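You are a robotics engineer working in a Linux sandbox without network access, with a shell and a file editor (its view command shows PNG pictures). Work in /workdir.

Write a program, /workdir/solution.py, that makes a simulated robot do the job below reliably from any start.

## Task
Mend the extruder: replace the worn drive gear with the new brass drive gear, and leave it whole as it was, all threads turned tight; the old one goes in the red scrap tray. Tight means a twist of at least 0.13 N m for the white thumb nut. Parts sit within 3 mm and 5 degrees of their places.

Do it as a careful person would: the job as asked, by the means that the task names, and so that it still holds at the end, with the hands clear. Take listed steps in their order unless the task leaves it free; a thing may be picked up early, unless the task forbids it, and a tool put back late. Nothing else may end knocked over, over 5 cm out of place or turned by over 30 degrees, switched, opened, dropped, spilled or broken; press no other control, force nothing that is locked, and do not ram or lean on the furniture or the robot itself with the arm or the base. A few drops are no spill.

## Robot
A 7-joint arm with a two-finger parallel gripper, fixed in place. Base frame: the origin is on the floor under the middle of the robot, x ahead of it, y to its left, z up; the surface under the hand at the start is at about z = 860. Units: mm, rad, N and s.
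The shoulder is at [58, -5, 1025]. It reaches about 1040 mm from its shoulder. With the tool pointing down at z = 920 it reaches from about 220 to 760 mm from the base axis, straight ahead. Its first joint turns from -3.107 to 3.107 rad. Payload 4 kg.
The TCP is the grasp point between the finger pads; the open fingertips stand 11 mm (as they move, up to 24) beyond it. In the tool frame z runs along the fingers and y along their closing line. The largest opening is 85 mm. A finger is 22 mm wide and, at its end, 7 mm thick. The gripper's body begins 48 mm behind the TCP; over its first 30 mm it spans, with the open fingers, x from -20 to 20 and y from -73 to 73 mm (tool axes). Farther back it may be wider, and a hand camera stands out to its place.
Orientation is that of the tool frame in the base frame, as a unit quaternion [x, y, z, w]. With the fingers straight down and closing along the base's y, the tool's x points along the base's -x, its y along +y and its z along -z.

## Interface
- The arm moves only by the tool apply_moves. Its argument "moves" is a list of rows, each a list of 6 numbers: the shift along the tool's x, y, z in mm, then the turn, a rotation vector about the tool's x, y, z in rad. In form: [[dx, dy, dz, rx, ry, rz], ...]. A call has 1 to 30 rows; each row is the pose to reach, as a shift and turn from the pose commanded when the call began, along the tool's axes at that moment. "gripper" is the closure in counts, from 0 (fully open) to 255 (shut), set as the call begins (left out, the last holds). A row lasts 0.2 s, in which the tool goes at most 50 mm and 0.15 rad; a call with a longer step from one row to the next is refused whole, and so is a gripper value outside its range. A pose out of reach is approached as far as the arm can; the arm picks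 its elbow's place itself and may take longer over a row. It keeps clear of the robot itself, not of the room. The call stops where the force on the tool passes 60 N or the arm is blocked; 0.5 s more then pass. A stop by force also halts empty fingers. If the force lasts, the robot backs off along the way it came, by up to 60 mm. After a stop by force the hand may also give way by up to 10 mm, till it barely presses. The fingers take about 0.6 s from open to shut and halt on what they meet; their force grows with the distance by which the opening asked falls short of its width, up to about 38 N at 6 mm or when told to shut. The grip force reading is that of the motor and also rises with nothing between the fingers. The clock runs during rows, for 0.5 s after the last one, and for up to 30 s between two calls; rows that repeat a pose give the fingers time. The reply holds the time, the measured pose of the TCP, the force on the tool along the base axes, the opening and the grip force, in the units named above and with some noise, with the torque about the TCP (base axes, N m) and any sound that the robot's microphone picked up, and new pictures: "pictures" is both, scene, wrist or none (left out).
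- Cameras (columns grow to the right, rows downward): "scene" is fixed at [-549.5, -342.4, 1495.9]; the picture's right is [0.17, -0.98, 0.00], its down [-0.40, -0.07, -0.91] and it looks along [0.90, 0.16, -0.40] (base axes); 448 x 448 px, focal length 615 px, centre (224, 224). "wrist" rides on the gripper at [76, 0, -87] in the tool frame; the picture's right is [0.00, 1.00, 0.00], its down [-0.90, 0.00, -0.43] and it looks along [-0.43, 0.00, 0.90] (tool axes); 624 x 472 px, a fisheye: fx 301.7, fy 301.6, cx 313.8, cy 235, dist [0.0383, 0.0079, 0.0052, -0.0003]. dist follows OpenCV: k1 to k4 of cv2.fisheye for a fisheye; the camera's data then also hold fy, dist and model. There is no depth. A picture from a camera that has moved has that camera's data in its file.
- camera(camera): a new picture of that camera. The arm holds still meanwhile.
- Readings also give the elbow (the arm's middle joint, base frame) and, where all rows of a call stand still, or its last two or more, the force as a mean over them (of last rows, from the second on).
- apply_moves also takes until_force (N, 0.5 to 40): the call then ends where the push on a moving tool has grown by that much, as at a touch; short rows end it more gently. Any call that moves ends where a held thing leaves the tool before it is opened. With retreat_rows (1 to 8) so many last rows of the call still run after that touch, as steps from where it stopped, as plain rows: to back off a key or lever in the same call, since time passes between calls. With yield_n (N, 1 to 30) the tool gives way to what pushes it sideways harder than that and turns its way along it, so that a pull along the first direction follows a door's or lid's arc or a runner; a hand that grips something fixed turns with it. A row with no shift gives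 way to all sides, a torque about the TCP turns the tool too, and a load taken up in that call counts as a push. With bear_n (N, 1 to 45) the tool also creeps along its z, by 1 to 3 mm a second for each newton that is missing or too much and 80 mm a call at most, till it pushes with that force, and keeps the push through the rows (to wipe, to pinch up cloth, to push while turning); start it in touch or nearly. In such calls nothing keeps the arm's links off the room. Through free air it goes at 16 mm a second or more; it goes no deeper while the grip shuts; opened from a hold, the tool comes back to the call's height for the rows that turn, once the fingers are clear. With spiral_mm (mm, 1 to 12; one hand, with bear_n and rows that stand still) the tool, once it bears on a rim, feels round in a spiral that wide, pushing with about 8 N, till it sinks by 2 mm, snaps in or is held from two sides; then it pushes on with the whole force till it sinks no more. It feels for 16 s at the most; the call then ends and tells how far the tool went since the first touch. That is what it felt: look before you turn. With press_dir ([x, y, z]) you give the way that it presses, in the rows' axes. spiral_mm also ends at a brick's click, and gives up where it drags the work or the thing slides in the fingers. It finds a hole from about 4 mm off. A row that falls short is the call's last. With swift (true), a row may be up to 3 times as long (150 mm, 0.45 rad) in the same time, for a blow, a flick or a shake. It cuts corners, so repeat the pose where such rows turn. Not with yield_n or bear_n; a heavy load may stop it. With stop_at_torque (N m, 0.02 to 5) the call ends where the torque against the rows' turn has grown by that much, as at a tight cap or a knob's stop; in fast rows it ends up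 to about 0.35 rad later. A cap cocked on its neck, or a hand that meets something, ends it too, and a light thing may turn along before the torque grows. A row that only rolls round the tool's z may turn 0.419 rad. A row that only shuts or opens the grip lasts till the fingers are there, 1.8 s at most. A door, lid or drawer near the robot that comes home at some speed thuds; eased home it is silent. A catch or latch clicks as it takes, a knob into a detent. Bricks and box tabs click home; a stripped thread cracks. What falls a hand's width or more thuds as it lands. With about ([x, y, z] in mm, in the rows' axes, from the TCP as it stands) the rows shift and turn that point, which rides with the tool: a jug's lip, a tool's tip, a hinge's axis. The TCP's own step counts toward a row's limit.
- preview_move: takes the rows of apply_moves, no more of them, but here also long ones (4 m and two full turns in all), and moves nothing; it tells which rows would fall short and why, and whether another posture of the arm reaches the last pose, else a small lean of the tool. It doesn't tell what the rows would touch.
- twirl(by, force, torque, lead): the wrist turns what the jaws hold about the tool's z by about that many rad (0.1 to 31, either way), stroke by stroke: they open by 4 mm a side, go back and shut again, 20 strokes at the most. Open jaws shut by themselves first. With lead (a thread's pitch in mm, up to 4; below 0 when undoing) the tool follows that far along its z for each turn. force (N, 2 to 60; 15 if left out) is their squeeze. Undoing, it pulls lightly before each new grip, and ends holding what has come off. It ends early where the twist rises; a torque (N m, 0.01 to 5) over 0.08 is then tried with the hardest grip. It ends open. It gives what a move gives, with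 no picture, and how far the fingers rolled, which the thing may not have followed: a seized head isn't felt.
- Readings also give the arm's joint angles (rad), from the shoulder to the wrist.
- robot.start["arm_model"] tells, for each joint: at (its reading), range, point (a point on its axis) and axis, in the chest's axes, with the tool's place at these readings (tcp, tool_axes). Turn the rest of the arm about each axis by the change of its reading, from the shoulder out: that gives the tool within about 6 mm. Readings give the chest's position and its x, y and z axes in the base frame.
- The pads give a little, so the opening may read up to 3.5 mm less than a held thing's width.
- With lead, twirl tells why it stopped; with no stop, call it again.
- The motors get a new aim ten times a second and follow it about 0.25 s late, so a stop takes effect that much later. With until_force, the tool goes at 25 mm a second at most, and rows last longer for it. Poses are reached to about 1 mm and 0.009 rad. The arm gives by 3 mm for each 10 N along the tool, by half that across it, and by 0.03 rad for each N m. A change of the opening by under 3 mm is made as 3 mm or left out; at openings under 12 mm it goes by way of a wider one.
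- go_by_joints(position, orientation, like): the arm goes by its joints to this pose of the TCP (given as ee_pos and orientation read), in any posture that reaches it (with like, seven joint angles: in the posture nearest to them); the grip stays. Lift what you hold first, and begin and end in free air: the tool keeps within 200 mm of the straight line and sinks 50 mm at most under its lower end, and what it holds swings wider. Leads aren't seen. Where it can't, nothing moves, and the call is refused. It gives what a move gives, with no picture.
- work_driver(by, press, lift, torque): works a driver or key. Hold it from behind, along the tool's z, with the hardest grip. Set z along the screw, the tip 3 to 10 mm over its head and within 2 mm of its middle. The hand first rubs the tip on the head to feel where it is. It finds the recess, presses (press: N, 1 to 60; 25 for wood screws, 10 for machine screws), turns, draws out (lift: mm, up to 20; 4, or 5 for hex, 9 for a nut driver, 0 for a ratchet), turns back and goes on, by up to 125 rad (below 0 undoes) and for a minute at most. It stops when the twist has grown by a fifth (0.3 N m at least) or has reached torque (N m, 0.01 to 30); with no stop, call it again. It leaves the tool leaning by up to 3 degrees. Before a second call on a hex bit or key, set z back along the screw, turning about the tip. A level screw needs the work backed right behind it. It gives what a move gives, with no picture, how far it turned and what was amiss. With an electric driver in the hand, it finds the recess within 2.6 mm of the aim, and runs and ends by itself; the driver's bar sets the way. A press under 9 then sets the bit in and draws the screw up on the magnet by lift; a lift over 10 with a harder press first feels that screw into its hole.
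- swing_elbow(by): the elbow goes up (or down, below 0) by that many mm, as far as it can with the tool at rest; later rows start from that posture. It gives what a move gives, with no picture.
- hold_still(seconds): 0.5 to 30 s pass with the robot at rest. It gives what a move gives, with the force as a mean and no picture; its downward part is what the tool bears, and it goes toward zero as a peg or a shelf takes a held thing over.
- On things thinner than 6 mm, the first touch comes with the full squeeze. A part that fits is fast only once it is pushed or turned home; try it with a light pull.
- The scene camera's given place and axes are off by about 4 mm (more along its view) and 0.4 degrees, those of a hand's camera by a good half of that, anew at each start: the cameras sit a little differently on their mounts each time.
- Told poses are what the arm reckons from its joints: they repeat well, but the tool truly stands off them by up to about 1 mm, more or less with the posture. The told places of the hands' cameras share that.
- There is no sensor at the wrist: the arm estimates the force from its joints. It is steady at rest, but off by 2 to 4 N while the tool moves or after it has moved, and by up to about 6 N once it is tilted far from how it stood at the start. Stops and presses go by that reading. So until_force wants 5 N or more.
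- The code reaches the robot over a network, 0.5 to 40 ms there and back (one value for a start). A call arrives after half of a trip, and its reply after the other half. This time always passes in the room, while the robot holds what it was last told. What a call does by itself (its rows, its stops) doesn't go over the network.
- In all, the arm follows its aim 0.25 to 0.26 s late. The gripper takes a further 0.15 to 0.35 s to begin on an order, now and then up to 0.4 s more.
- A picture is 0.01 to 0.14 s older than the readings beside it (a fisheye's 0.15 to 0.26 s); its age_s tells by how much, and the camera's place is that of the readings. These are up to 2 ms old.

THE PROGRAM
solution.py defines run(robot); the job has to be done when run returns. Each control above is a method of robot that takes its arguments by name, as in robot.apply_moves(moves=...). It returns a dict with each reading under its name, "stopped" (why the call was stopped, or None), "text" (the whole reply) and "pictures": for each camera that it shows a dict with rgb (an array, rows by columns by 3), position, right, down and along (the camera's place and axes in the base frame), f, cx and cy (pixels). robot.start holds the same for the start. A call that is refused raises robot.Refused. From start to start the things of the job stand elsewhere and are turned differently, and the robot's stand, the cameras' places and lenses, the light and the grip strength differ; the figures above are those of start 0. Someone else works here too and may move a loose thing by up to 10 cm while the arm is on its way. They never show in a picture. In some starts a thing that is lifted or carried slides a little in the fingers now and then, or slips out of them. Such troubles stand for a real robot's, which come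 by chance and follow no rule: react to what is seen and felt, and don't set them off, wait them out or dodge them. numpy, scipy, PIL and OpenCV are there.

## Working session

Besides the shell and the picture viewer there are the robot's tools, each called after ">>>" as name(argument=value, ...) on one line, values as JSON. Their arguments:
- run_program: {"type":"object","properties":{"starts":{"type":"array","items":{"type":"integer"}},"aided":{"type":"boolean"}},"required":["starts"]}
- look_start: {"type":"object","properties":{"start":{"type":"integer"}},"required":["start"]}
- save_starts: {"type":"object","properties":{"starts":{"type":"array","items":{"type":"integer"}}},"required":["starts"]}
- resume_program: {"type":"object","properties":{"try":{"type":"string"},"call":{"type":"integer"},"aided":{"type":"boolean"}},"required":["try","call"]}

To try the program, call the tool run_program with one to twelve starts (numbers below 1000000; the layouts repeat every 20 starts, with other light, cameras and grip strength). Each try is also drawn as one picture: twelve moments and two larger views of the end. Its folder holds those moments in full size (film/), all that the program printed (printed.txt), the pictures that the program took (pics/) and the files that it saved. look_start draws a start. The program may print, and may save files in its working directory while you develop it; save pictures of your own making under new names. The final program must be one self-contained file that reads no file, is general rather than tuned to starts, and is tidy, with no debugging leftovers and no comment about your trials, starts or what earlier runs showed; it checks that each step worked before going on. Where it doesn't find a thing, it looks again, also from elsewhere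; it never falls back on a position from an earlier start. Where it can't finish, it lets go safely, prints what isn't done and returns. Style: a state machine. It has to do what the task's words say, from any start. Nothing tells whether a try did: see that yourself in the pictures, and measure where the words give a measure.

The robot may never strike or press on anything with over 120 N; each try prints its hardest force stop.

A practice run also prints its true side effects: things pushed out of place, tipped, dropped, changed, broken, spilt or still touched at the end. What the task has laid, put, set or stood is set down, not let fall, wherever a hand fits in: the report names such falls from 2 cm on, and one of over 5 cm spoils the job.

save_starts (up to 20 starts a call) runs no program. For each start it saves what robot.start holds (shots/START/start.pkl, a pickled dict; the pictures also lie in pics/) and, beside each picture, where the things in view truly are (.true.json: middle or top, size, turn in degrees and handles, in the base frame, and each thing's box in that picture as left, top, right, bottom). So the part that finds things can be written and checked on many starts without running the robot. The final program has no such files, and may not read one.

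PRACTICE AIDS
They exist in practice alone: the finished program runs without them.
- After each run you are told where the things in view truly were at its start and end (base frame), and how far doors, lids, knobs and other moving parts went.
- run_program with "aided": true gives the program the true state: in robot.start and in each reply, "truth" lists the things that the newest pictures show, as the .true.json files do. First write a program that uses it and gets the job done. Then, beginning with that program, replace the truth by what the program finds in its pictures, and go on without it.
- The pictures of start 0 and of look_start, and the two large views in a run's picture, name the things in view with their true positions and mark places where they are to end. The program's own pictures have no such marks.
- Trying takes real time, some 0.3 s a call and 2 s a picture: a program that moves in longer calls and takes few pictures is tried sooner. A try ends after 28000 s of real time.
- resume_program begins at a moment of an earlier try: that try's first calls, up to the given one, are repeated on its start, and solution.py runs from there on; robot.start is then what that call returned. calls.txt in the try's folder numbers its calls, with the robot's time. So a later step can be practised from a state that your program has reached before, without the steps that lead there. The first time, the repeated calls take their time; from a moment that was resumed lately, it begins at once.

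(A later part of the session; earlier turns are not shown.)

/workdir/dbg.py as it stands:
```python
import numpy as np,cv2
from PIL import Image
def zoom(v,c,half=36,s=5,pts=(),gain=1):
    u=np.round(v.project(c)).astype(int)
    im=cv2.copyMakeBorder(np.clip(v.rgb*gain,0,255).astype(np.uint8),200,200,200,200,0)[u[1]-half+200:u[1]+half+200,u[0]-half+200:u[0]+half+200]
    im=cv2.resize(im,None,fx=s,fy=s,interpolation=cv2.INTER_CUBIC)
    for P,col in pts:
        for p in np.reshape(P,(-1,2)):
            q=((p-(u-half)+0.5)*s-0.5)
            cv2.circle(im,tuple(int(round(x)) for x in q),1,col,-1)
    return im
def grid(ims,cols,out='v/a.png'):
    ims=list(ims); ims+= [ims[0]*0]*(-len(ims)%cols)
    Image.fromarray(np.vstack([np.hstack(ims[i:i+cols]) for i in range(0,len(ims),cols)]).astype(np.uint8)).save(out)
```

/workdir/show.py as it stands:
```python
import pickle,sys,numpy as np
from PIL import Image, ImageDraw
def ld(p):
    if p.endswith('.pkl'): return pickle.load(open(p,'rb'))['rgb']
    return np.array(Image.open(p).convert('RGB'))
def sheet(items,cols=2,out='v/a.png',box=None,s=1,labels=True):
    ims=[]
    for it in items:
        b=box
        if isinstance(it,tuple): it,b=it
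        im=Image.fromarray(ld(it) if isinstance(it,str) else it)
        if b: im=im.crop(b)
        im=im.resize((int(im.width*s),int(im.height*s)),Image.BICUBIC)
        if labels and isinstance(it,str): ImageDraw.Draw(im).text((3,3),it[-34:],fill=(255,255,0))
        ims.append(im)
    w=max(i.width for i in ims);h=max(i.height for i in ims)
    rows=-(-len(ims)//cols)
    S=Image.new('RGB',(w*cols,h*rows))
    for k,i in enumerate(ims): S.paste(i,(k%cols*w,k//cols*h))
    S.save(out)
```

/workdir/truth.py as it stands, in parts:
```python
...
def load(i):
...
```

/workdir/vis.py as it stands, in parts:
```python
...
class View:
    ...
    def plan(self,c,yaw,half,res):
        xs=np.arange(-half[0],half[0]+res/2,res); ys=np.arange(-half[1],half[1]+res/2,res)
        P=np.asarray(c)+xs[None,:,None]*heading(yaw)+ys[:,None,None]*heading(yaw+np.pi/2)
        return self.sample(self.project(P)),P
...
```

```bash
cd /workdir; f=runs/006_start1/log.txt; grep -h mount runs/006*/log.txt; grep -n "" $f | sed -n 14,100p | grep -v "hold |" | cut -c1-200 | sed 's/^[0-9]*://'
```

```text
mount [0.08 0.73 0.19] [0.03 0.16 0.07] [[ 436.27 -293.51]
mount [ 2.99 -0.51  0.14] [-0.15 -0.03  0.05] [[ 360.23 -252.63]
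mount [-0.44 -2.54  1.57] [ 0.01 -0.04 -0.04] [[ 615.66 -279.25]
mount [0.08 0.73 0.19] [0.03 0.16 0.07] [[ 436.27 -293.51]
 [ 494.57 -252.3 ]] 71.39135568434733 [-0.03  0.03 -0.05  0.04  0.33 -0.26  0.63  0.06 -0.18 -0.52 -0.09 -0.49  0.18  0.35 -0.01  0.63 -0.4   0.06 -0.32  0.1 ]
#20 go [ 436.3 -293.5  995. ] | t 31.0 p [435.9, -293.2, 994.8] ypr [37.6 -0.2 -0.1] F [-0.3, -0.3, 1.2] Tz -0.24 w 33.2 0.0 q3,7 1.513 -1.096 
#21 roll 0.77 | t 32.2 p [436.4, -293.7, 994.9] ypr [-6.8 -0.  -0.1] F [0.4, 0.1, 0.7] Tz 0.09 w 33.2 0.0 q3,7 1.702 -1.768 
#22 go [ 436.3 -293.5  980. ] | t 33.1 p [436.2, -293.2, 979.8] ypr [-6.5  0.   0. ] F [1.3, 0.0, 1.4] Tz -0.06 w 33.2 0.0 q3,7 1.686 -1.751 
#23 go [ 436.3 -293.5  980. ] | t 34.1 p [436.2, -293.2, 979.9] ypr [-7.1  0.   0. ] F [1.4, -0.2, 1.4] Tz -0.12 w 33.2 0.1 q3,7 1.688 -1.759 
#24 go [ 436.3 -293.5  980. ] | t 35.0 p [435.7, -294.1, 979.8] ypr [-6.7  0.   0. ] F [1.6, 0.0, 1.2] Tz 0.01 w 33.2 0.3 q3,7 1.684 -1.751 
#25 go [ 436.3 -293.5  980. ] | t 36.0 p [437.1, -293.7, 979.8] ypr [-6.7  0.   0. ] F [1.6, 0.0, 0.5] Tz 0.01 w 33.2 0.1 q3,7 1.684 -1.754 
nut [ 435.88 -293.44  962.  ] 0.6324786324786325
#28 go [ 435.9 -293.4  975. ] | t 38.0 p [436.1, -293.0, 976.0] ypr [-6.7  0.   0. ] F [1.5, -0.5, 1.2] Tz -0.07 w 33.2 0.1 q3,7 1.681 -1.749 
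#29 go [ 435.9 -293.4  975. ] | t 38.9 p [435.6, -294.2, 974.9] ypr [-6.7  0.   0. ] F [1.8, -0.6, 1.2] Tz -0.15 w 33.2 0.0 q3,7 1.679 -1.747 
#30 go [ 435.9 -293.4  975. ] | t 39.8 p [435.8, -293.2, 975.1] ypr [-6.7  0.   0. ] F [1.8, -0.6, 1.5] Tz -0.11 w 33.2 0.1 q3,7 1.679 -1.747 
#31 go [ 435.9 -293.4  975. ] | t 40.8 p [435.8, -293.2, 975.1] ypr [-6.7  0.   0. ] F [1.6, -0.7, 1.4] Tz -0.11 w 33.2 0.0 q3,7 1.679 -1.747 
#32 grip 0 | t 41.9 p [435.8, -293.4, 975.2] ypr [-6.7  0.   0. ] F [1.72, -0.9, 1.56] Tz -0.12 w 22.7 38.0 q3,7 1.679 -1.747 
#33 roll -5.20 | t 46.5 p [435.5, -293.4, 975.7] ypr [-68.8   0.    0.3] F [1.5, 0.2, 2.9] Tz -0.18 w 22.7 38.0 q3,7 -1.506 1.838 
#34 grip 31 | t 47.7 p [435.3, -293.3, 974.7] ypr [-68.7   0.    0.3] F [0.4, 0.04, 2.08] Tz 0.0 w 31.6 0.0 q3,7 -1.506 1.838 
nut [ 435.51 -292.99  962.83] 0.5897435897435898
   T extruder body [461.0, -266.0, 914.0] -145.0 0 [869.0, 960.0]
   T white thumb nut [495.0, -252.0, 955.0] -145.0 0 [949.0, 962.0]
   T white thumb nut [436.0, -293.0, 956.0] 153.0 0 [950.0, 963.0]
#37 roll 5.20 | t 53.2 p [435.6, -292.8, 974.9] ypr [-7.   0.   0.1] F [0.5, 0.5, 0.5] Tz -0.13 w 31.6 0.1 q3,7 1.576 -1.812 
#38 go [ 435.9 -293.4  975.8] | t 54.1 p [436.0, -294.5, 975.7] ypr [-6.8  0.   0.1] F [-0.2, -0.6, 1.2] Tz -0.12 w 31.6 0.1 q3,7 1.573 -1.81 
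#39 grip 0 | t 55.2 p [436.1, -293.4, 975.9] ypr [-6.7  0.1 -0. ] F [0.07, 0.93, 1.17] Tz -0.1 w 22.7 37.7 q3,7 1.574 -1.812 
#40 roll -5.20 | t 59.7 p [436.3, -295.0, 976.4] ypr [-68.7  -0.3  -0.1] F [-3.6, -0.7, 0.1] Tz 0.04 w 22.7 37.3 q3,7 -1.532 1.824 
#41 grip 31 | t 60.9 p [436.6, -294.1, 975.7] ypr [-68.7   0.1   0.3] F [-1.43, -1.16, -0.13] Tz -0.03 w 31.3 0.1 q3,7 -1.534 1.827 
#42 roll 5.20 | t 65.3 p [436.7, -294.1, 975.5] ypr [-6.9 -0.2  0. ] F [-0.1, -1.3, 0.4] Tz 0.09 w 31.3 0.2 q3,7 1.484 -1.864 
#43 go [ 435.9 -293.4  976.7] | t 66.1 p [435.5, -293.0, 976.8] ypr [-6.7  0.3 -0.2] F [0.7, -1.0, 0.3] Tz 0.03 w 31.3 0.1 q3,7 1.485 -1.866 
#44 grip 0 | t 67.2 p [434.7, -294.1, 977.2] ypr [-6.9  0.3 -0.2] F [0.54, -2.37, 0.28] Tz -0.1 w 22.7 37.6 q3,7 1.487 -1.866 
#45 roll -5.20 | t 71.8 p [434.1, -292.7, 978.0] ypr [-68.7   0.2  -0.1] F [-1.5, 0.1, 3.2] Tz 0.03 w 22.7 37.4 q3,7 -1.449 1.873 
#46 grip 31 | t 73.2 p [434.1, -292.6, 977.9] ypr [-68.7   0.1  -0.2] F [-0.2, -1.12, 0.75] Tz 0.03 w 31.6 0.0 q3,7 -1.449 1.873 
nut [ 434.15 -293.18  964.49] 0.5897435897435898
   T extruder body [460.0, -266.0, 914.0] -145.0 0 [869.0, 960.0]
   T white thumb nut [494.0, -252.0, 955.0] -145.0 0 [949.0, 962.0]
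   T white thumb nut [435.0, -293.0, 958.0] 30.0 0 [951.0, 964.0]
#49 roll 5.20 | t 78.8 p [435.1, -292.9, 977.2] ypr [-6.8  0.3 -0.2] F [0.5, -1.6, 0.4] Tz 0.14 w 31.6 0.1 q3,7 1.578 -1.813 
#50 go [ 435.9 -293.4  977.5] | t 79.5 p [435.7, -294.1, 976.8] ypr [-6.7 -0.3  0.2] F [1.4, -1.3, 0.9] Tz 0.07 w 31.6 0.0 q3,7 1.571 -1.806 
#51 grip 0 | t 80.8 p [435.7, -293.6, 976.9] ypr [-6.7 -0.3  0.4] F [1.42, -1.15, 0.95] Tz 0.11 w 22.7 37.9 q3,7 1.571 -1.806 
#52 roll -5.20 | t 85.3 p [436.0, -296.8, 977.5] ypr [-68.8  -0.2   0.3] F [-3.7, -3.2, 1.2] Tz -0.05 w 22.7 38.1 q3,7 -1.536 1.829 
#53 grip 31 | t 86.8 p [436.3, -297.1, 977.8] ypr [-68.9  -0.4   0.3] F [-1.52, 0.58, 0.76] Tz 0.16 w 31.3 0.0 q3,7 -1.534 1.829 
#54 roll 5.20 | t 91.4 p [436.0, -293.5, 977.5] ypr [-7.1 -0.1 -0.1] F [-0.3, 0.0, 0.6] Tz -0.12 w 31.3 0.1 q3,7 1.487 -1.868 
#55 go [ 435.9 -293.4  978.3] | t 92.1 p [436.1, -293.5, 978.3] ypr [-6.8 -0.1  0.1] F [0.6, -0.2, 0.9] Tz -0.1 w 31.3 0.1 q3,7 1.485 -1.864 
#56 grip 0 | t 93.2 p [435.3, -295.4, 978.5] ypr [-6.9 -0.1 -0.2] F [-0.15, -1.6, 1.24] Tz 0.02 w 22.7 37.6 q3,7 1.487 -1.864 
#57 roll -5.20 | t 97.8 p [434.9, -295.2, 979.1] ypr [-69.   -0.3  -0.1] F [-1.9, -4.4, 1.4] Tz 0.07 w 22.7 37.7 q3,7 -1.459 1.866 
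#58 grip 31 | t 99.0 p [435.5, -293.6, 978.0] ypr [-68.8   0.3   0.1] F [-1.06, -2.18, 0.68] Tz 0.04 w 31.6 0.1 q3,7 -1.459 1.871 
nut [ 434.57 -294.86  966.15] 0.6134453781512605
   T extruder body [460.0, -268.0, 914.0] -144.0 0 [869.0, 960.0]
   T white thumb nut [493.0, -253.0, 955.0] -144.0 0 [949.0, 962.0]
   T white thumb nut [435.0, -295.0, 960.0] -95.0 0 [953.0, 966.0]
#61 roll 5.20 | t 104.6 p [436.4, -293.4, 978.1] ypr [-6.7  0.2  0.1] F [0.3, 0.1, 0.4] Tz 0.03 w 31.6 0.0 q3,7 1.539 -1.833 
#62 go [ 435.9 -293.4  979.2] | t 105.3 p [435.1, -293.2, 978.8] ypr [-6.5 -0.3  0.1] F [0.5, 0.1, 0.5] Tz -0.03 w 31.6 0.0 q3,7 1.541 -1.824 
#63 grip 0 | t 106.4 p [434.6, -294.8, 979.3] ypr [-6.5 -0.3 -0.1] F [0.01, -1.55, 0.62] Tz -0.1 w 22.7 37.5 q3,7 1.543 -1.824 
#64 roll -5.20 | t 110.9 p [434.5, -295.1, 979.9] ypr [-68.9  -0.3   0.2] F [-2.4, -2.6, 2.1] Tz -0.2 w 22.7 37.6 q3,7 -1.426 1.888 
#65 grip 31 | t 111.9 p [434.9, -293.4, 979.1] ypr [-68.7   0.1   0.5] F [-0.38, -1.73, 1.01] Tz -0.18 w 31.6 0.1 q3,7 -1.428 1.892 
#66 roll 5.20 | t 116.5 p [435.1, -293.4, 979.2] ypr [-6.8 -0.3  0. ] F [0.8, -1.0, 0.8] Tz -0.18 w 31.6 0.1 q3,7 1.6 -1.796 
#67 go [ 435.9 -293.4  980. ] | t 117.2 p [436.1, -294.2, 979.7] ypr [-6.7  0.2  0.2] F [0.5, -0.2, 1.1] Tz -0.19 w 31.6 0.0 q3,7 1.595 -1.801 
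#68 grip 0 | t 118.3 p [435.7, -295.0, 979.8] ypr [-6.7  0.2 -0. ] F [0.13, -2.01, 1.18] Tz -0.08 w 22.7 37.9 q3,7 1.595 -1.801 
#69 roll -5.20 | t 122.9 p [434.7, -295.7, 980.6] ypr [-68.7  -0.1   0.2] F [-3.4, -3.8, 1.0] Tz -0.1 w 22.7 37.6 q3,7 -1.466 1.871 
#70 up 3.0 | t 124.0 p [435.2, -295.3, 981.1] ypr [-68.7  -0.1  -0.1] F [-1.96, -2.72, -3.76] Tz -0.09 w 22.7 37.5 q3,7 -1.463 1.874 
#71 up -3.0 | t 124.7 p [434.8, -295.6, 980.6] ypr [-68.7  -0.2  -0. ] F [-3.1, -3.3, 1.0] Tz -0.02 w 22.7 38.0 q3,7 -1.464 1.874 
#72 grip 31 | t 126.1 p [434.8, -295.7, 980.9] ypr [-68.4  -0.1   0.1] F [-0.19, -0.04, 0.39] Tz 0.08 w 31.3 0.0 q3,7 -1.463 1.88 
nut [ 434.24 -294.03  967.81] 0.5470085470085471
   T extruder body [459.0, -267.0, 914.0] -145.0 0 [869.0, 960.0]
   T white thumb nut [493.0, -253.0, 955.0] -145.0 0 [949.0, 962.0]
   T white thumb nut [434.0, -294.0, 961.0] 141.0 0 [955.0, 968.0]
#75 roll 5.20 | t 131.8 p [435.9, -293.9, 979.8] ypr [-6.8  0.4  0.1] F [0.4, -0.3, 1.9] Tz 0.2 w 31.3 0.1 q3,7 1.534 -1.841 
#76 go [ 435.9 -293.4  980.8] | t 132.5 p [436.0, -293.4, 981.1] ypr [-6.8 -0.2 -0.1] F [0.3, -0.2, 2.0] Tz 0.09 w 31.3 0.2 q3,7 1.538 -1.838 
#77 grip 0 | t 133.7 p [435.9, -294.2, 981.1] ypr [-6.9 -0.2 -0.3] F [0.09, -1.09, 1.81] Tz 0.11 w 22.7 37.5 q3,7 1.541 -1.838 
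#78 roll -5.20 | t 138.3 p [435.2, -295.3, 982.0] ypr [-68.7  -0.4   0. ] F [-2.3, -4.3, 1.0] Tz -0.27 w 22.7 37.4 q3,7 -1.459 1.874 
#79 up 3.0 | t 139.4 p [435.5, -295.2, 984.3] ypr [-68.7  -0.3  -0.1] F [-2.07, -3.18, -0.47] Tz -0.11 w 22.7 37.8 q3,7 -1.461 1.878 
#80 up 14.0 | t 140.3 p [436.5, -293.1, 998.2] ypr [-68.8   0.1   0.1] F [-0.7, -0.8, -0.1] Tz -0.03 w 22.7 38.0 q3,7 -1.466 1.89 
   T extruder body [459.0, -267.0, 914.0] -145.0 0 [869.0, 960.0]
   T white thumb nut [493.0, -253.0, 955.0] -145.0 0 [949.0, 962.0]
   T white thumb nut [436.0, -291.0, 978.0] 80.0 0 [971.0, 985.0]
#83 go [ 436.4 -293.1 1010. ] | t 142.1 p [436.3, -293.3, 1010.4] ypr [-68.9  -0.    0.2] F [-0.4, -0.7, -0.7] Tz 0.06 w 22.7 38.1 q3,7 -1.47 1.902 
#84 roll 1.15 | t 143.6 p [436.2, -293.5, 1010.1] ypr [-135.     0.3   -0. ] F [-0.6, -2.0, 0.9] Tz -0.05 w 22.7 38.0 q3,7 -0.588 1.22 
#85 go [ 588.1  -95.8 1010. ] | t 145.3 p [588.3, -95.1, 1008.9] ypr [-135.    0.    0.] F [-0.5, -1.5, 0.4] Tz -0.02 w 22.7 38.3 q3,7 -0.555 0.738 
#86 go [588.1 -95.8 901. ] | t 146.4 p [587.8, -96.5, 902.0] ypr [-135.     0.2    0.1] F [0.0, -0.6, 0.9] Tz -0.12 w 22.7 38.0 q3,7 -0.543 0.677 
#89 up -12.0 | t 149.8 p [587.6, -96.7, 895.5] ypr [-135.     0.1    0. ] F [-0.6, -0.2, 1.2] Tz -0.14 w 22.7 38.3 q3,7 -0.539 0.675 stopped in row 8: the force on the tool changed by as much as wa
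#90 grip 40 | t 150.9 p [587.5, -96.7, 895.4] ypr [-135.     0.1    0. ] F [-0.28, -0.31, 0.72] Tz -0.15 w 40.5 0.0 q3,7 -0.539 0.675 
#91 up 25.0 | t 151.8 p [588.0, -96.2, 920.5] ypr [-135.     0.3   -0. ] F [0.0, 0.2, 1.3] Tz -0.02 w 40.5 0.0 q3,7 -0.548 0.689 
```

```bash
cd /workdir; for s in 1 10 4; do echo == $s; grep -E "up 3|up 14|^nut|T extruder body" runs/006_start$s/log.txt | cut -c1-150 | sed 's/ypr.*F /F /; s/Tz.*//' | sed -n 12,42p; done
```

```text
== 1
#80 up 14.0 | t 140.3 p [436.5, -293.1, 998.2] F [-0.7, -0.8, -0.1] 
   T extruder body [459.0, -267.0, 914.0] -145.0 0 [869.0, 960.0]
nut [ 492.88 -252.57  962.  ] 0.6324786324786325
nut [ 492.71 -252.46  962.83] 0.7692307692307693
   T extruder body [459.0, -267.0, 914.0] -145.0 0 [869.0, 960.0]
nut [ 493.59 -252.55  964.49] 0.7310924369747899
   T extruder body [460.0, -267.0, 914.0] -145.0 0 [869.0, 960.0]
nut [ 493.25 -251.66  966.15] 0.7863247863247863
   T extruder body [460.0, -266.0, 914.0] -144.0 0 [869.0, 960.0]
#145 up 3.0 | t 253.4 p [494.3, -252.2, 981.5] F [1.67, 3.28, -3.22] 
nut [ 495.32 -253.14  967.81] 0.7563025210084033
   T extruder body [461.0, -267.0, 914.0] -146.0 0 [869.0, 960.0]
#154 up 3.0 | t 269.6 p [493.9, -249.8, 983.2] F [3.2, 4.32, 0.38] 
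#161 up 3.0 | t 284.1 p [495.7, -250.5, 985.1] F [4.47, 5.21, -1.02] 
nut [ 491.72 -252.32  969.47] 0.20512820512820512
   T extruder body [465.0, -266.0, 914.0] -146.0 0 [869.0, 960.0]
#170 up 3.0 | t 299.8 p [494.9, -250.6, 985.7] F [2.54, 4.22, -0.89] 
#177 up 3.0 | t 314.4 p [495.6, -247.9, 985.3] F [3.8, 5.85, -0.44] 
nut [ 493.23 -252.12  971.13] 0.14285714285714285
   T extruder body [465.0, -267.0, 914.0] -145.0 0 [869.0, 960.0]
#186 up 3.0 | t 330.1 p [495.9, -250.5, 986.7] F [2.18, 5.15, -0.3] 
#191 up 14.0 | t 338.9 p [492.4, -252.7, 998.5] F [-0.9, -0.8, 0.3] 
   T extruder body [465.0, -268.0, 914.0] -145.0 0 [869.0, 960.0]
#219 up 30.0 | t 370.0 p [465.4, -273.2, 991.9] F [0.5, 0.2, -11.0] 
   T extruder body [471.0, -260.0, 933.0] -145.0 14 [874.0, 993.0]
   T extruder body [665.0, -114.0, 920.0] -133.0 2 [873.0, 968.0]
== 10
#86 up 3.0 | t 150.5 p [358.8, -256.4, 985.0] F [-1.91, -6.55, 0.72] 
nut [ 356.99 -253.61  969.47] 0.5897435897435898
   T extruder body [372.0, -221.0, 914.0] -126.0 0 [869.0, 960.0]
#95 up 3.0 | t 165.7 p [359.0, -256.3, 985.9] F [-1.28, -5.92, 1.26] 
#102 up 3.0 | t 179.9 p [359.1, -255.9, 986.3] F [-0.9, -5.57, 2.69] 
nut [ 360.07 -253.82  971.13] 0.18487394957983194
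   T extruder body [371.0, -222.0, 914.0] -126.0 0 [869.0, 960.0]
#111 up 3.0 | t 195.6 p [358.5, -257.2, 987.9] F [-2.84, -7.35, 1.63] 
#116 up 14.0 | t 204.3 p [360.4, -253.4, 999.0] F [1.2, 0.4, 1.5] 
   T extruder body [371.0, -223.0, 914.0] -126.0 0 [869.0, 960.0]
nut [ 398.45 -197.35  962.  ] 0.3162393162393162
nut [ 397.31 -197.24  962.83] 0.6068376068376068
   T extruder body [371.0, -222.0, 914.0] -125.0 0 [869.0, 960.0]
nut [ 397.6  -197.45  964.49] 0.5811965811965812
   T extruder body [371.0, -222.0, 914.0] -125.0 0 [869.0, 960.0]
nut [ 397.18 -196.65  966.15] 0.5982905982905983
   T extruder body [371.0, -222.0, 914.0] -124.0 0 [869.0, 960.0]
#181 up 3.0 | t 315.3 p [397.9, -196.8, 981.3] F [-0.29, 1.23, -3.73] 
nut [ 397.7  -196.24  967.81] 0.5982905982905983
   T extruder body [371.0, -222.0, 914.0] -124.0 0 [869.0, 960.0]
#190 up 3.0 | t 330.1 p [397.9, -197.2, 983.4] F [2.39, 3.95, 0.88] 
#197 up 3.0 | t 344.6 p [398.3, -197.8, 985.6] F [-0.41, 3.13, 3.45] 
#198 up 14.0 | t 345.5 p [397.9, -197.6, 999.1] F [0.3, 0.1, 0.3] 
   T extruder body [372.0, -222.0, 914.0] -125.0 0 [869.0, 960.0]
#229 up 30.0 | t 374.0 p [381.3, -222.5, 990.9] F [-0.8, 0.6, -11.8] 
   T extruder body [367.0, -232.0, 931.0] -126.0 15 [870.0, 992.0]
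   T extruder body [497.0, -143.0, 920.0] -133.0 0 [875.0, 966.0]
== 4
#80 up 14.0 | t 146.6 p [615.0, -280.4, 997.4] F [0.2, 1.0, 0.0] 
   T extruder body [639.0, -253.0, 914.0] -143.0 0 [869.0, 960.0]
nut [ 673.13 -237.01  962.  ] 0.7008547008547008
nut [ 673.   -236.77  962.83] 0.5798319327731093
   T extruder body [640.0, -253.0, 914.0] -143.0 0 [869.0, 960.0]
nut [ 672.82 -236.8   964.49] 0.5966386554621849
   T extruder body [640.0, -253.0, 914.0] -143.0 0 [869.0, 960.0]
nut [ 673.04 -236.82  966.15] 0.6470588235294118
   T extruder body [640.0, -253.0, 914.0] -143.0 0 [869.0, 960.0]
#145 up 3.0 | t 268.9 p [672.8, -237.2, 980.7] F [-0.15, 1.15, -7.12] 
nut [ 673.1  -236.93  967.81] 0.5462184873949579
   T extruder body [640.0, -253.0, 914.0] -143.0 0 [869.0, 960.0]
#154 up 3.0 | t 285.8 p [673.3, -237.4, 984.3] F [-0.77, 1.54, -0.73] 
#155 up 14.0 | t 286.7 p [673.4, -237.1, 997.8] F [0.0, -0.8, -2.3] 
   T extruder body [640.0, -253.0, 914.0] -143.0 0 [869.0, 960.0]
#186 up 30.0 | t 315.3 p [644.2, -257.7, 991.0] F [-0.6, 1.0, -0.1] 
   T extruder body [640.0, -253.0, 914.0] -143.0 0 [869.0, 960.0]
   T extruder body [640.0, -253.0, 914.0] -143.0 0 [869.0, 960.0]
```

```bash
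cd /workdir; python3 -c "
from show import *
d='runs/006_start4/'
sheet([d+n+'.pkl' for n in 'n0h n0p n0q c0 c2 c3 cp w0 w1 w2 w3 s1'.split()],4,box=(200,130,430,400),s=1.9)
sheet([(d+'s1.pkl',(265,195,365,295)),(d+'s2.pkl',(265,100,365,200)),(d+'w1.pkl',(265,195,365,295))],3,'v/b.png',s=6)
"; grep -A70 "^#186" runs/006_start4/log.txt | grep -v "hold |" | cut -c1-170| sed 's/q3,7.*//' | grep -vE "T white|T idler"
```

```text
#186 up 30.0 | t 315.3 p [644.2, -257.7, 991.0] ypr [-144.3    0.1    0.1] F [-0.6, 1.0, -0.1] Tz -0.1 w 34.4 43.6 
   T extruder body [640.0, -253.0, 914.0] -143.0 0 [869.0, 960.0]
   T brass drive gear [455.0, -373.0, 877.0] -137.0 0 [869.0, 885.0]
   T extruder cover [643.0, -258.0, 975.0] -143.0 1 [970.0, 979.0]
   T worn drive gear [652.0, -253.0, 931.0] -143.0 0 [923.0, 939.0]
#189 go [ 644.3 -257.5 1010. ] | t 317.0 p [644.1, -257.3, 1010.3] ypr [-144.3    0.     0. ] F [0.3, 0.4, -1.3] Tz -0.11 w 34.4 44.0 
#190 roll -0.13 | t 317.9 p [644.2, -257.5, 1010.5] ypr [-136.7   -0.3    0.2] F [0.8, -0.1, 0.0] Tz -0.09 w 34.4 43.4 
#191 go [ 736.8 -206.  1010. ] | t 319.2 p [692.9, -229.6, 1010.3] ypr [-136.9    0.1   -0.1] F [0.8, -0.1, -1.7] Tz -0.08 w 34.4 44.1 
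#192 go [ 736.8 -206.   903. ] | t 320.5 p [736.4, -207.5, 903.9] ypr [-136.9    0.     0.3] F [-0.7, 0.3, 2.5] Tz 0.06 w 34.0 44.0 
#195 up -12.0 | t 323.0 p [737.2, -207.3, 903.9] ypr [-136.9   -0.1    0.3] F [0.0, 1.4, 1.8] Tz -0.16 w 34.0 43.6 
#196 grip 50 | t 324.1 p [736.1, -206.6, 902.7] ypr [-136.9   -0.1    0.2] F [0.36, 1.27, 0.16] Tz -0.06 w 49.6 0.2 
#197 up 25.0 | t 326.0 p [734.5, -206.4, 927.9] ypr [-136.9   -0.     0.4] F [-0.7, 0.5, -2.1] Tz -0.22 w 49.6 0.1 
   T brass drive gear [456.0, -372.0, 877.0] -136.0 0 [869.0, 885.0]
   T extruder cover [735.0, -208.0, 883.0] -137.0 3 [877.0, 889.0]
   T worn drive gear [652.0, -253.0, 931.0] -143.0 0 [923.0, 939.0]
#200 go [ 736.8 -206.  1010. ] | t 327.8 p [734.5, -206.4, 928.0] ypr [-136.9   -0.     0.4] F [-0.7, 0.5, -2.1] Tz -0.22 w 49.6 0.0 
#201 go [ 652.4 -252.1 1010. ] | t 329.2 p [652.7, -251.8, 1009.1] ypr [-143.6    0.1    0. ] F [1.4, 1.7, -1.8] Tz -0.13 w 32.8 0.0 
#204 go [ 652.4 -252.1  975. ] | t 331.2 p [652.0, -251.5, 974.7] ypr [-143.5   -0.1   -0. ] F [-0.7, 1.9, -0.2] Tz -0.15 w 32.8 0.1 
#205 go [ 652.4 -252.1  975. ] | t 332.1 p [652.6, -252.9, 975.0] ypr [-143.5   -0.1   -0. ] F [0.7, 1.1, 0.6] Tz -0.01 w 32.8 0.0 
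#206 go [ 652.4 -252.1  975. ] | t 333.0 p [652.7, -251.9, 975.1] ypr [-143.5    0.7    0.2] F [1.6, 0.8, -1.2] Tz -0.06 w 32.8 0.0 
#207 go [ 652.4 -252.1  975. ] | t 333.9 p [652.2, -252.7, 975.6] ypr [-143.5   -0.1   -0. ] F [-1.1, 0.1, -1.0] Tz -0.07 w 32.8 0.1 
#210 go [ 652.4 -252.1  951. ] | t 335.9 p [652.2, -252.0, 950.9] ypr [-143.5   -0.1   -0. ] F [1.5, -0.3, -0.4] Tz -0.09 w 32.8 0.1 
#211 go [ 652.4 -252.1  951. ] | t 336.8 p [652.1, -251.9, 951.0] ypr [-143.5   -0.1   -0. ] F [1.5, -0.2, -0.4] Tz -0.1 w 32.8 0.2 
#212 go [ 652.4 -252.1  951. ] | t 337.7 p [652.9, -252.2, 950.6] ypr [-143.5   -0.1   -0. ] F [-0.9, -0.6, -0.7] Tz -0.07 w 32.8 0.2 
#213 go [ 652.4 -252.1  951. ] | t 338.6 p [652.9, -252.2, 950.8] ypr [-143.5   -0.1   -0. ] F [-1.0, -0.8, -0.6] Tz -0.08 w 32.8 0.1 
#216 grip 0 | t 340.7 p [652.9, -252.1, 950.7] ypr [-143.5   -0.1   -0. ] F [-0.91, -0.68, -0.63] Tz -0.07 w 19.6 43.7 
#217 up 25.0 | t 343.1 p [652.6, -252.0, 976.3] ypr [-143.5   -0.1   -0. ] F [1.7, 0.8, -0.1] Tz -0.08 w 19.6 43.1 
   T extruder body [640.0, -253.0, 914.0] -143.0 0 [869.0, 960.0]
   T brass drive gear [456.0, -372.0, 877.0] -136.0 0 [869.0, 885.0]
   T extruder cover [735.0, -208.0, 883.0] -137.0 3 [877.0, 889.0]
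   T worn drive gear [652.0, -253.0, 956.0] -143.0 0 [948.0, 964.0]
#220 go [ 652.7 -252.  1010. ] | t 344.8 p [651.5, -252.9, 1009.9] ypr [-143.6    0.4   -0. ] F [0.7, -0.4, -0.7] Tz -0.07 w 19.6 43.5 
#221 roll -0.12 | t 345.5 p [651.9, -252.4, 1010.7] ypr [-137.     0.5   -0. ] F [1.1, 2.0, -0.8] Tz -0.11 w 19.6 43.8 
#222 go [ 402.3 -463.1 1010. ] | t 347.6 p [402.6, -463.0, 1010.9] ypr [-136.8    0.     0.3] F [1.5, -0.2, -0.9] Tz -0.15 w 19.6 44.3 
#223 go [ 402.3 -463.1  906. ] | t 348.7 p [402.0, -463.9, 905.5] ypr [-136.9   -0.1    0.1] F [1.6, -1.1, 0.4] Tz -0.09 w 19.6 43.7 
#226 up -12.0 | t 351.7 p [402.5, -464.0, 900.7] ypr [-136.9   -0.1   -0. ] F [0.2, 1.3, -0.1] Tz -0.22 w 19.6 43.7 
#227 grip 34 | t 352.6 p [402.5, -464.0, 900.7] ypr [-136.9   -0.1   -0. ] F [0.22, 1.12, -0.43] Tz -0.22 w 34.4 0.0 
#228 up 25.0 | t 353.5 p [402.2, -463.7, 926.1] ypr [-136.9   -0.2    0.2] F [1.5, 0.0, -1.5] Tz -0.15 w 34.4 0.0 
   T brass drive gear [456.0, -372.0, 877.0] -136.0 0 [869.0, 885.0]
   T extruder cover [735.0, -208.0, 883.0] -137.0 3 [877.0, 889.0]
   T worn drive gear [402.0, -465.0, 881.0] -136.0 0 [873.0, 889.0]
#231 go [ 402.3 -463.1 1010. ] | t 355.4 p [402.5, -462.8, 1010.0] ypr [-136.9   -0.2    0.2] F [1.1, -0.1, -1.3] Tz -0.13 w 34.4 0.0 
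#232 go [ 652.4 -252.1 1010. ] | t 358.3 p [651.8, -253.3, 1010.8] ypr [-143.6    0.1   -0.2] F [0.5, 0.1, -0.4] Tz -0.14 w 34.4 0.0 
#235 go [ 652.4 -252.1  975. ] | t 360.8 p [653.0, -251.3, 974.3] ypr [-143.6    0.1   -0.2] F [0.6, 1.0, 0.3] Tz -0.15 w 34.4 0.1 
#238 go [ 612.2 -281.8  985. ] | t 362.8 p [612.2, -281.9, 984.7] ypr [-143.5    0.3    0.2] F [0.8, 0.1, 0.7] Tz -0.08 w 34.4 0.1 
```

View /workdir/v/a.png

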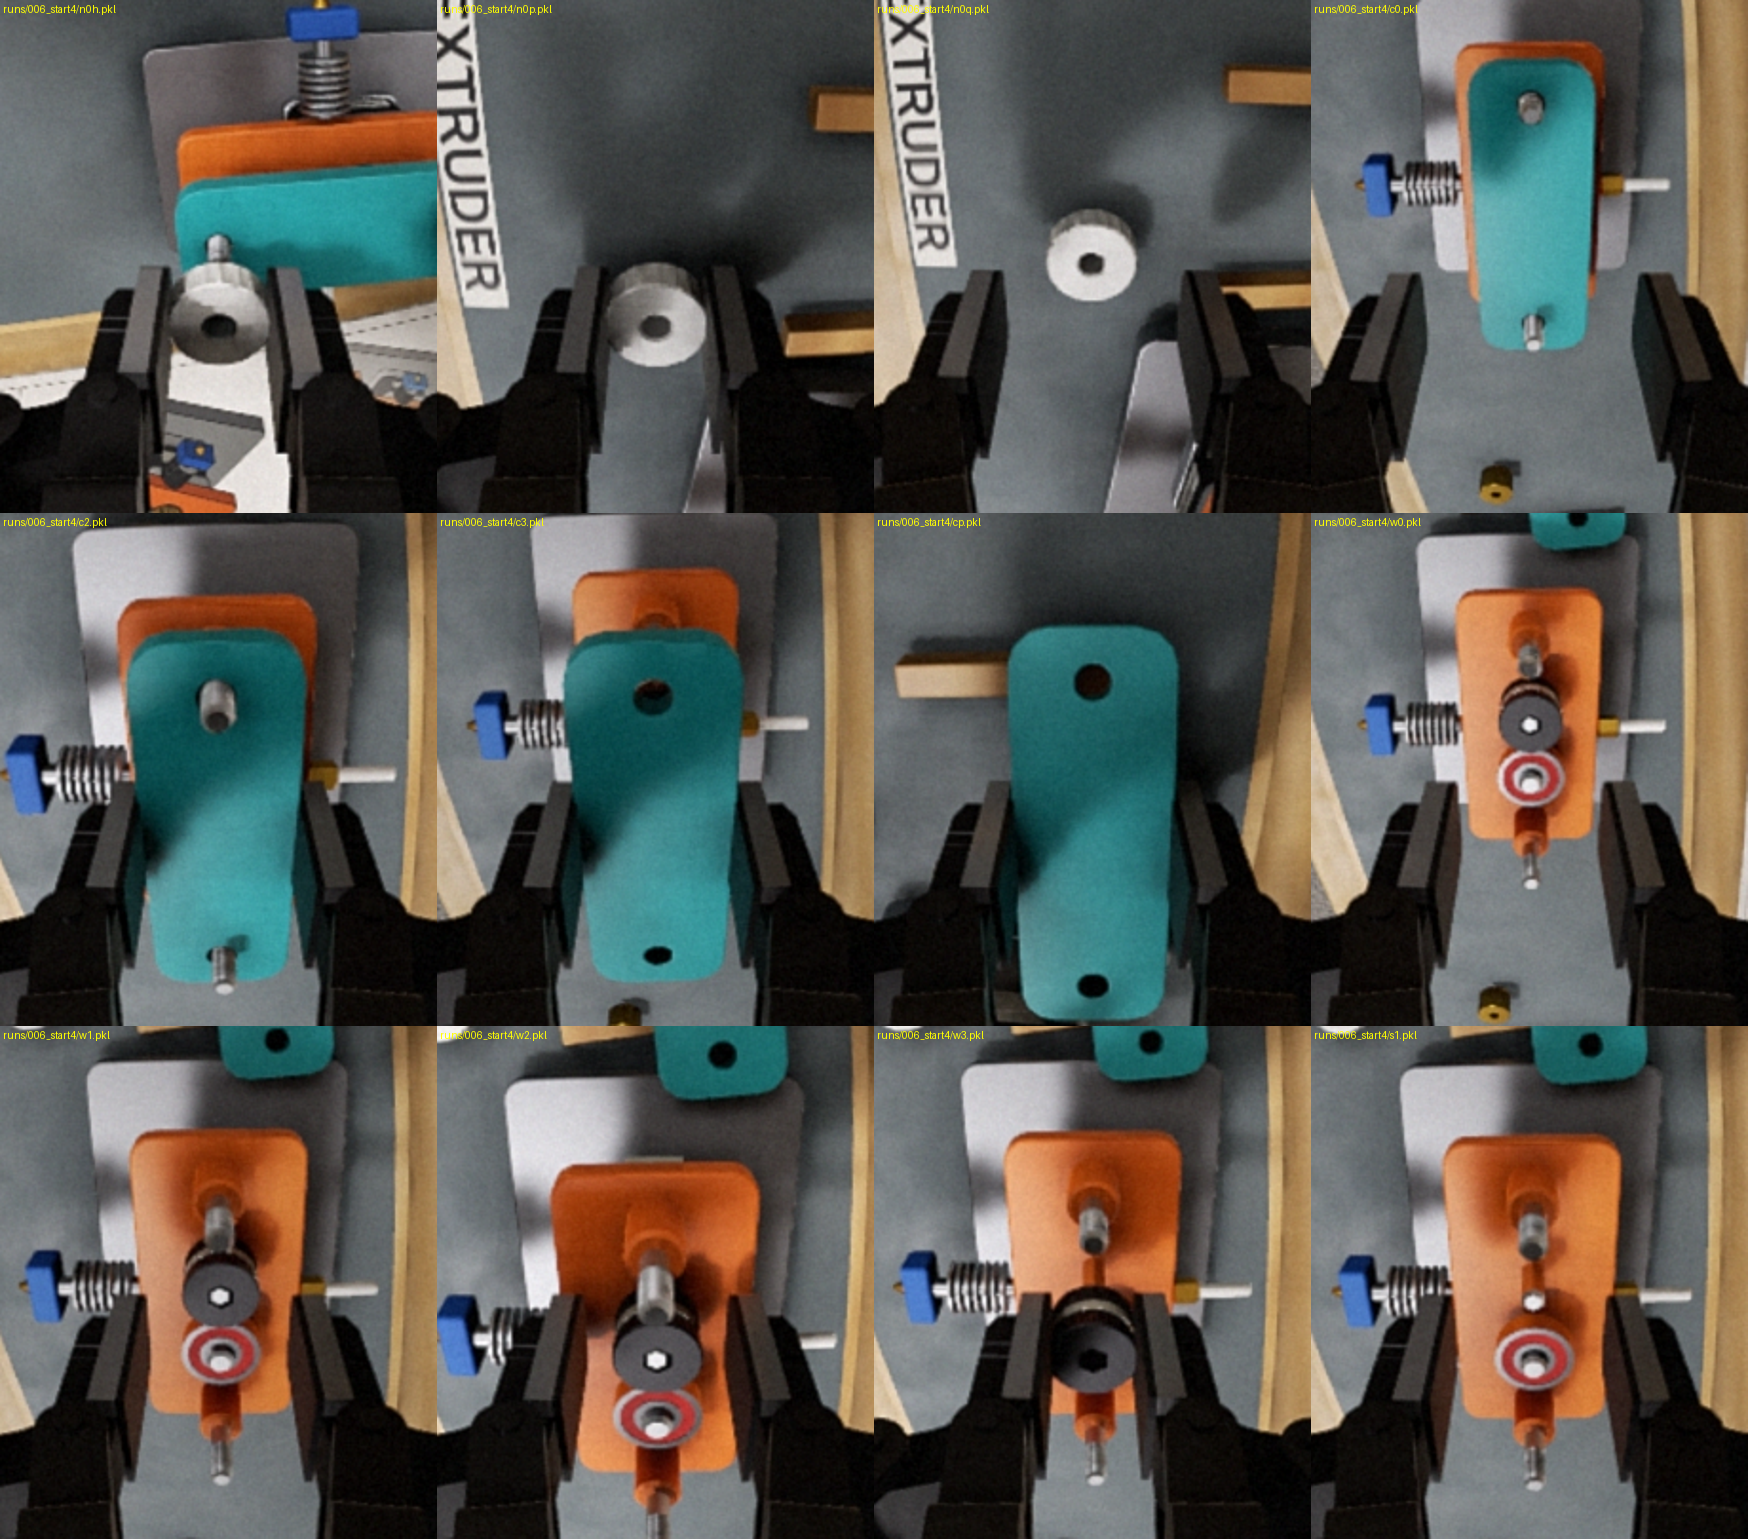

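View /workdir/v/b.png

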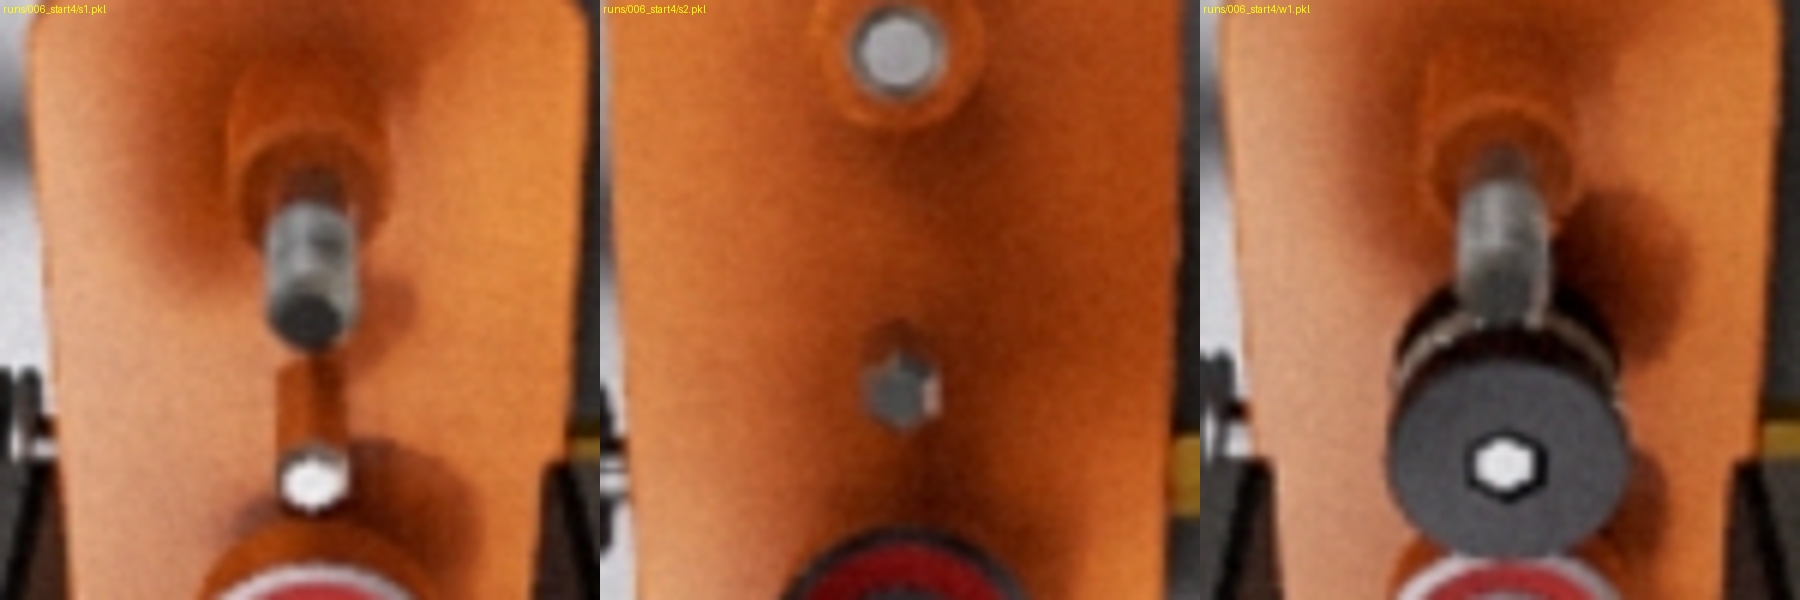

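```bash
cd /workdir; cat > t3.py <<'E'
from vis import *
from dbg import *
import pickle
def L(n,d='runs/006_start4/'):
    x=pickle.load(open(d+n+'.pkl','rb')); return View(x,x['mount'])
C=np.array([644.3,-258.]); yaw=np.radians(-143.3)
def pl(v,c,yaw,half,res,g=10):
    im,P=v.plan(c,yaw,half,res); im=np.clip(im,0,255).astype(np.uint8)[::-1].copy()
    h,w=im.shape[:2]
    for x in np.arange(-(half[0]//g)*g,half[0]+1,g):
        for y in np.arange(-(half[1]//g)*g,half[1]+1,g):
            cv2.circle(im,(int(round(w//2+x/res)),int(round(h//2+y/res))),2 if x==0 or y==0 else 1,(0,0,255) if x%50 and y%50 else (255,255,0),-1)
    return im
ims=[pl(L('s2'),[*C,923],yaw,(70,40),.2),pl(L('w0'),[*C,923],yaw,(70,40),.2),pl(L('c0'),[*C,949],yaw,(70,40),.2),pl(L('w0'),[*C,939],yaw,(70,40),.2)]
grid(ims,2)
B=np.array([559,-315]);by=np.radians(-137)
grid([pl(L('ov'),[*B,869],by,(320,130),.5,50),pl(L('k0'),[*B,875],by,(320,130),.5,50)],1,'v/b.png')
E
python3 t3.py
```

```text
(no output)
```

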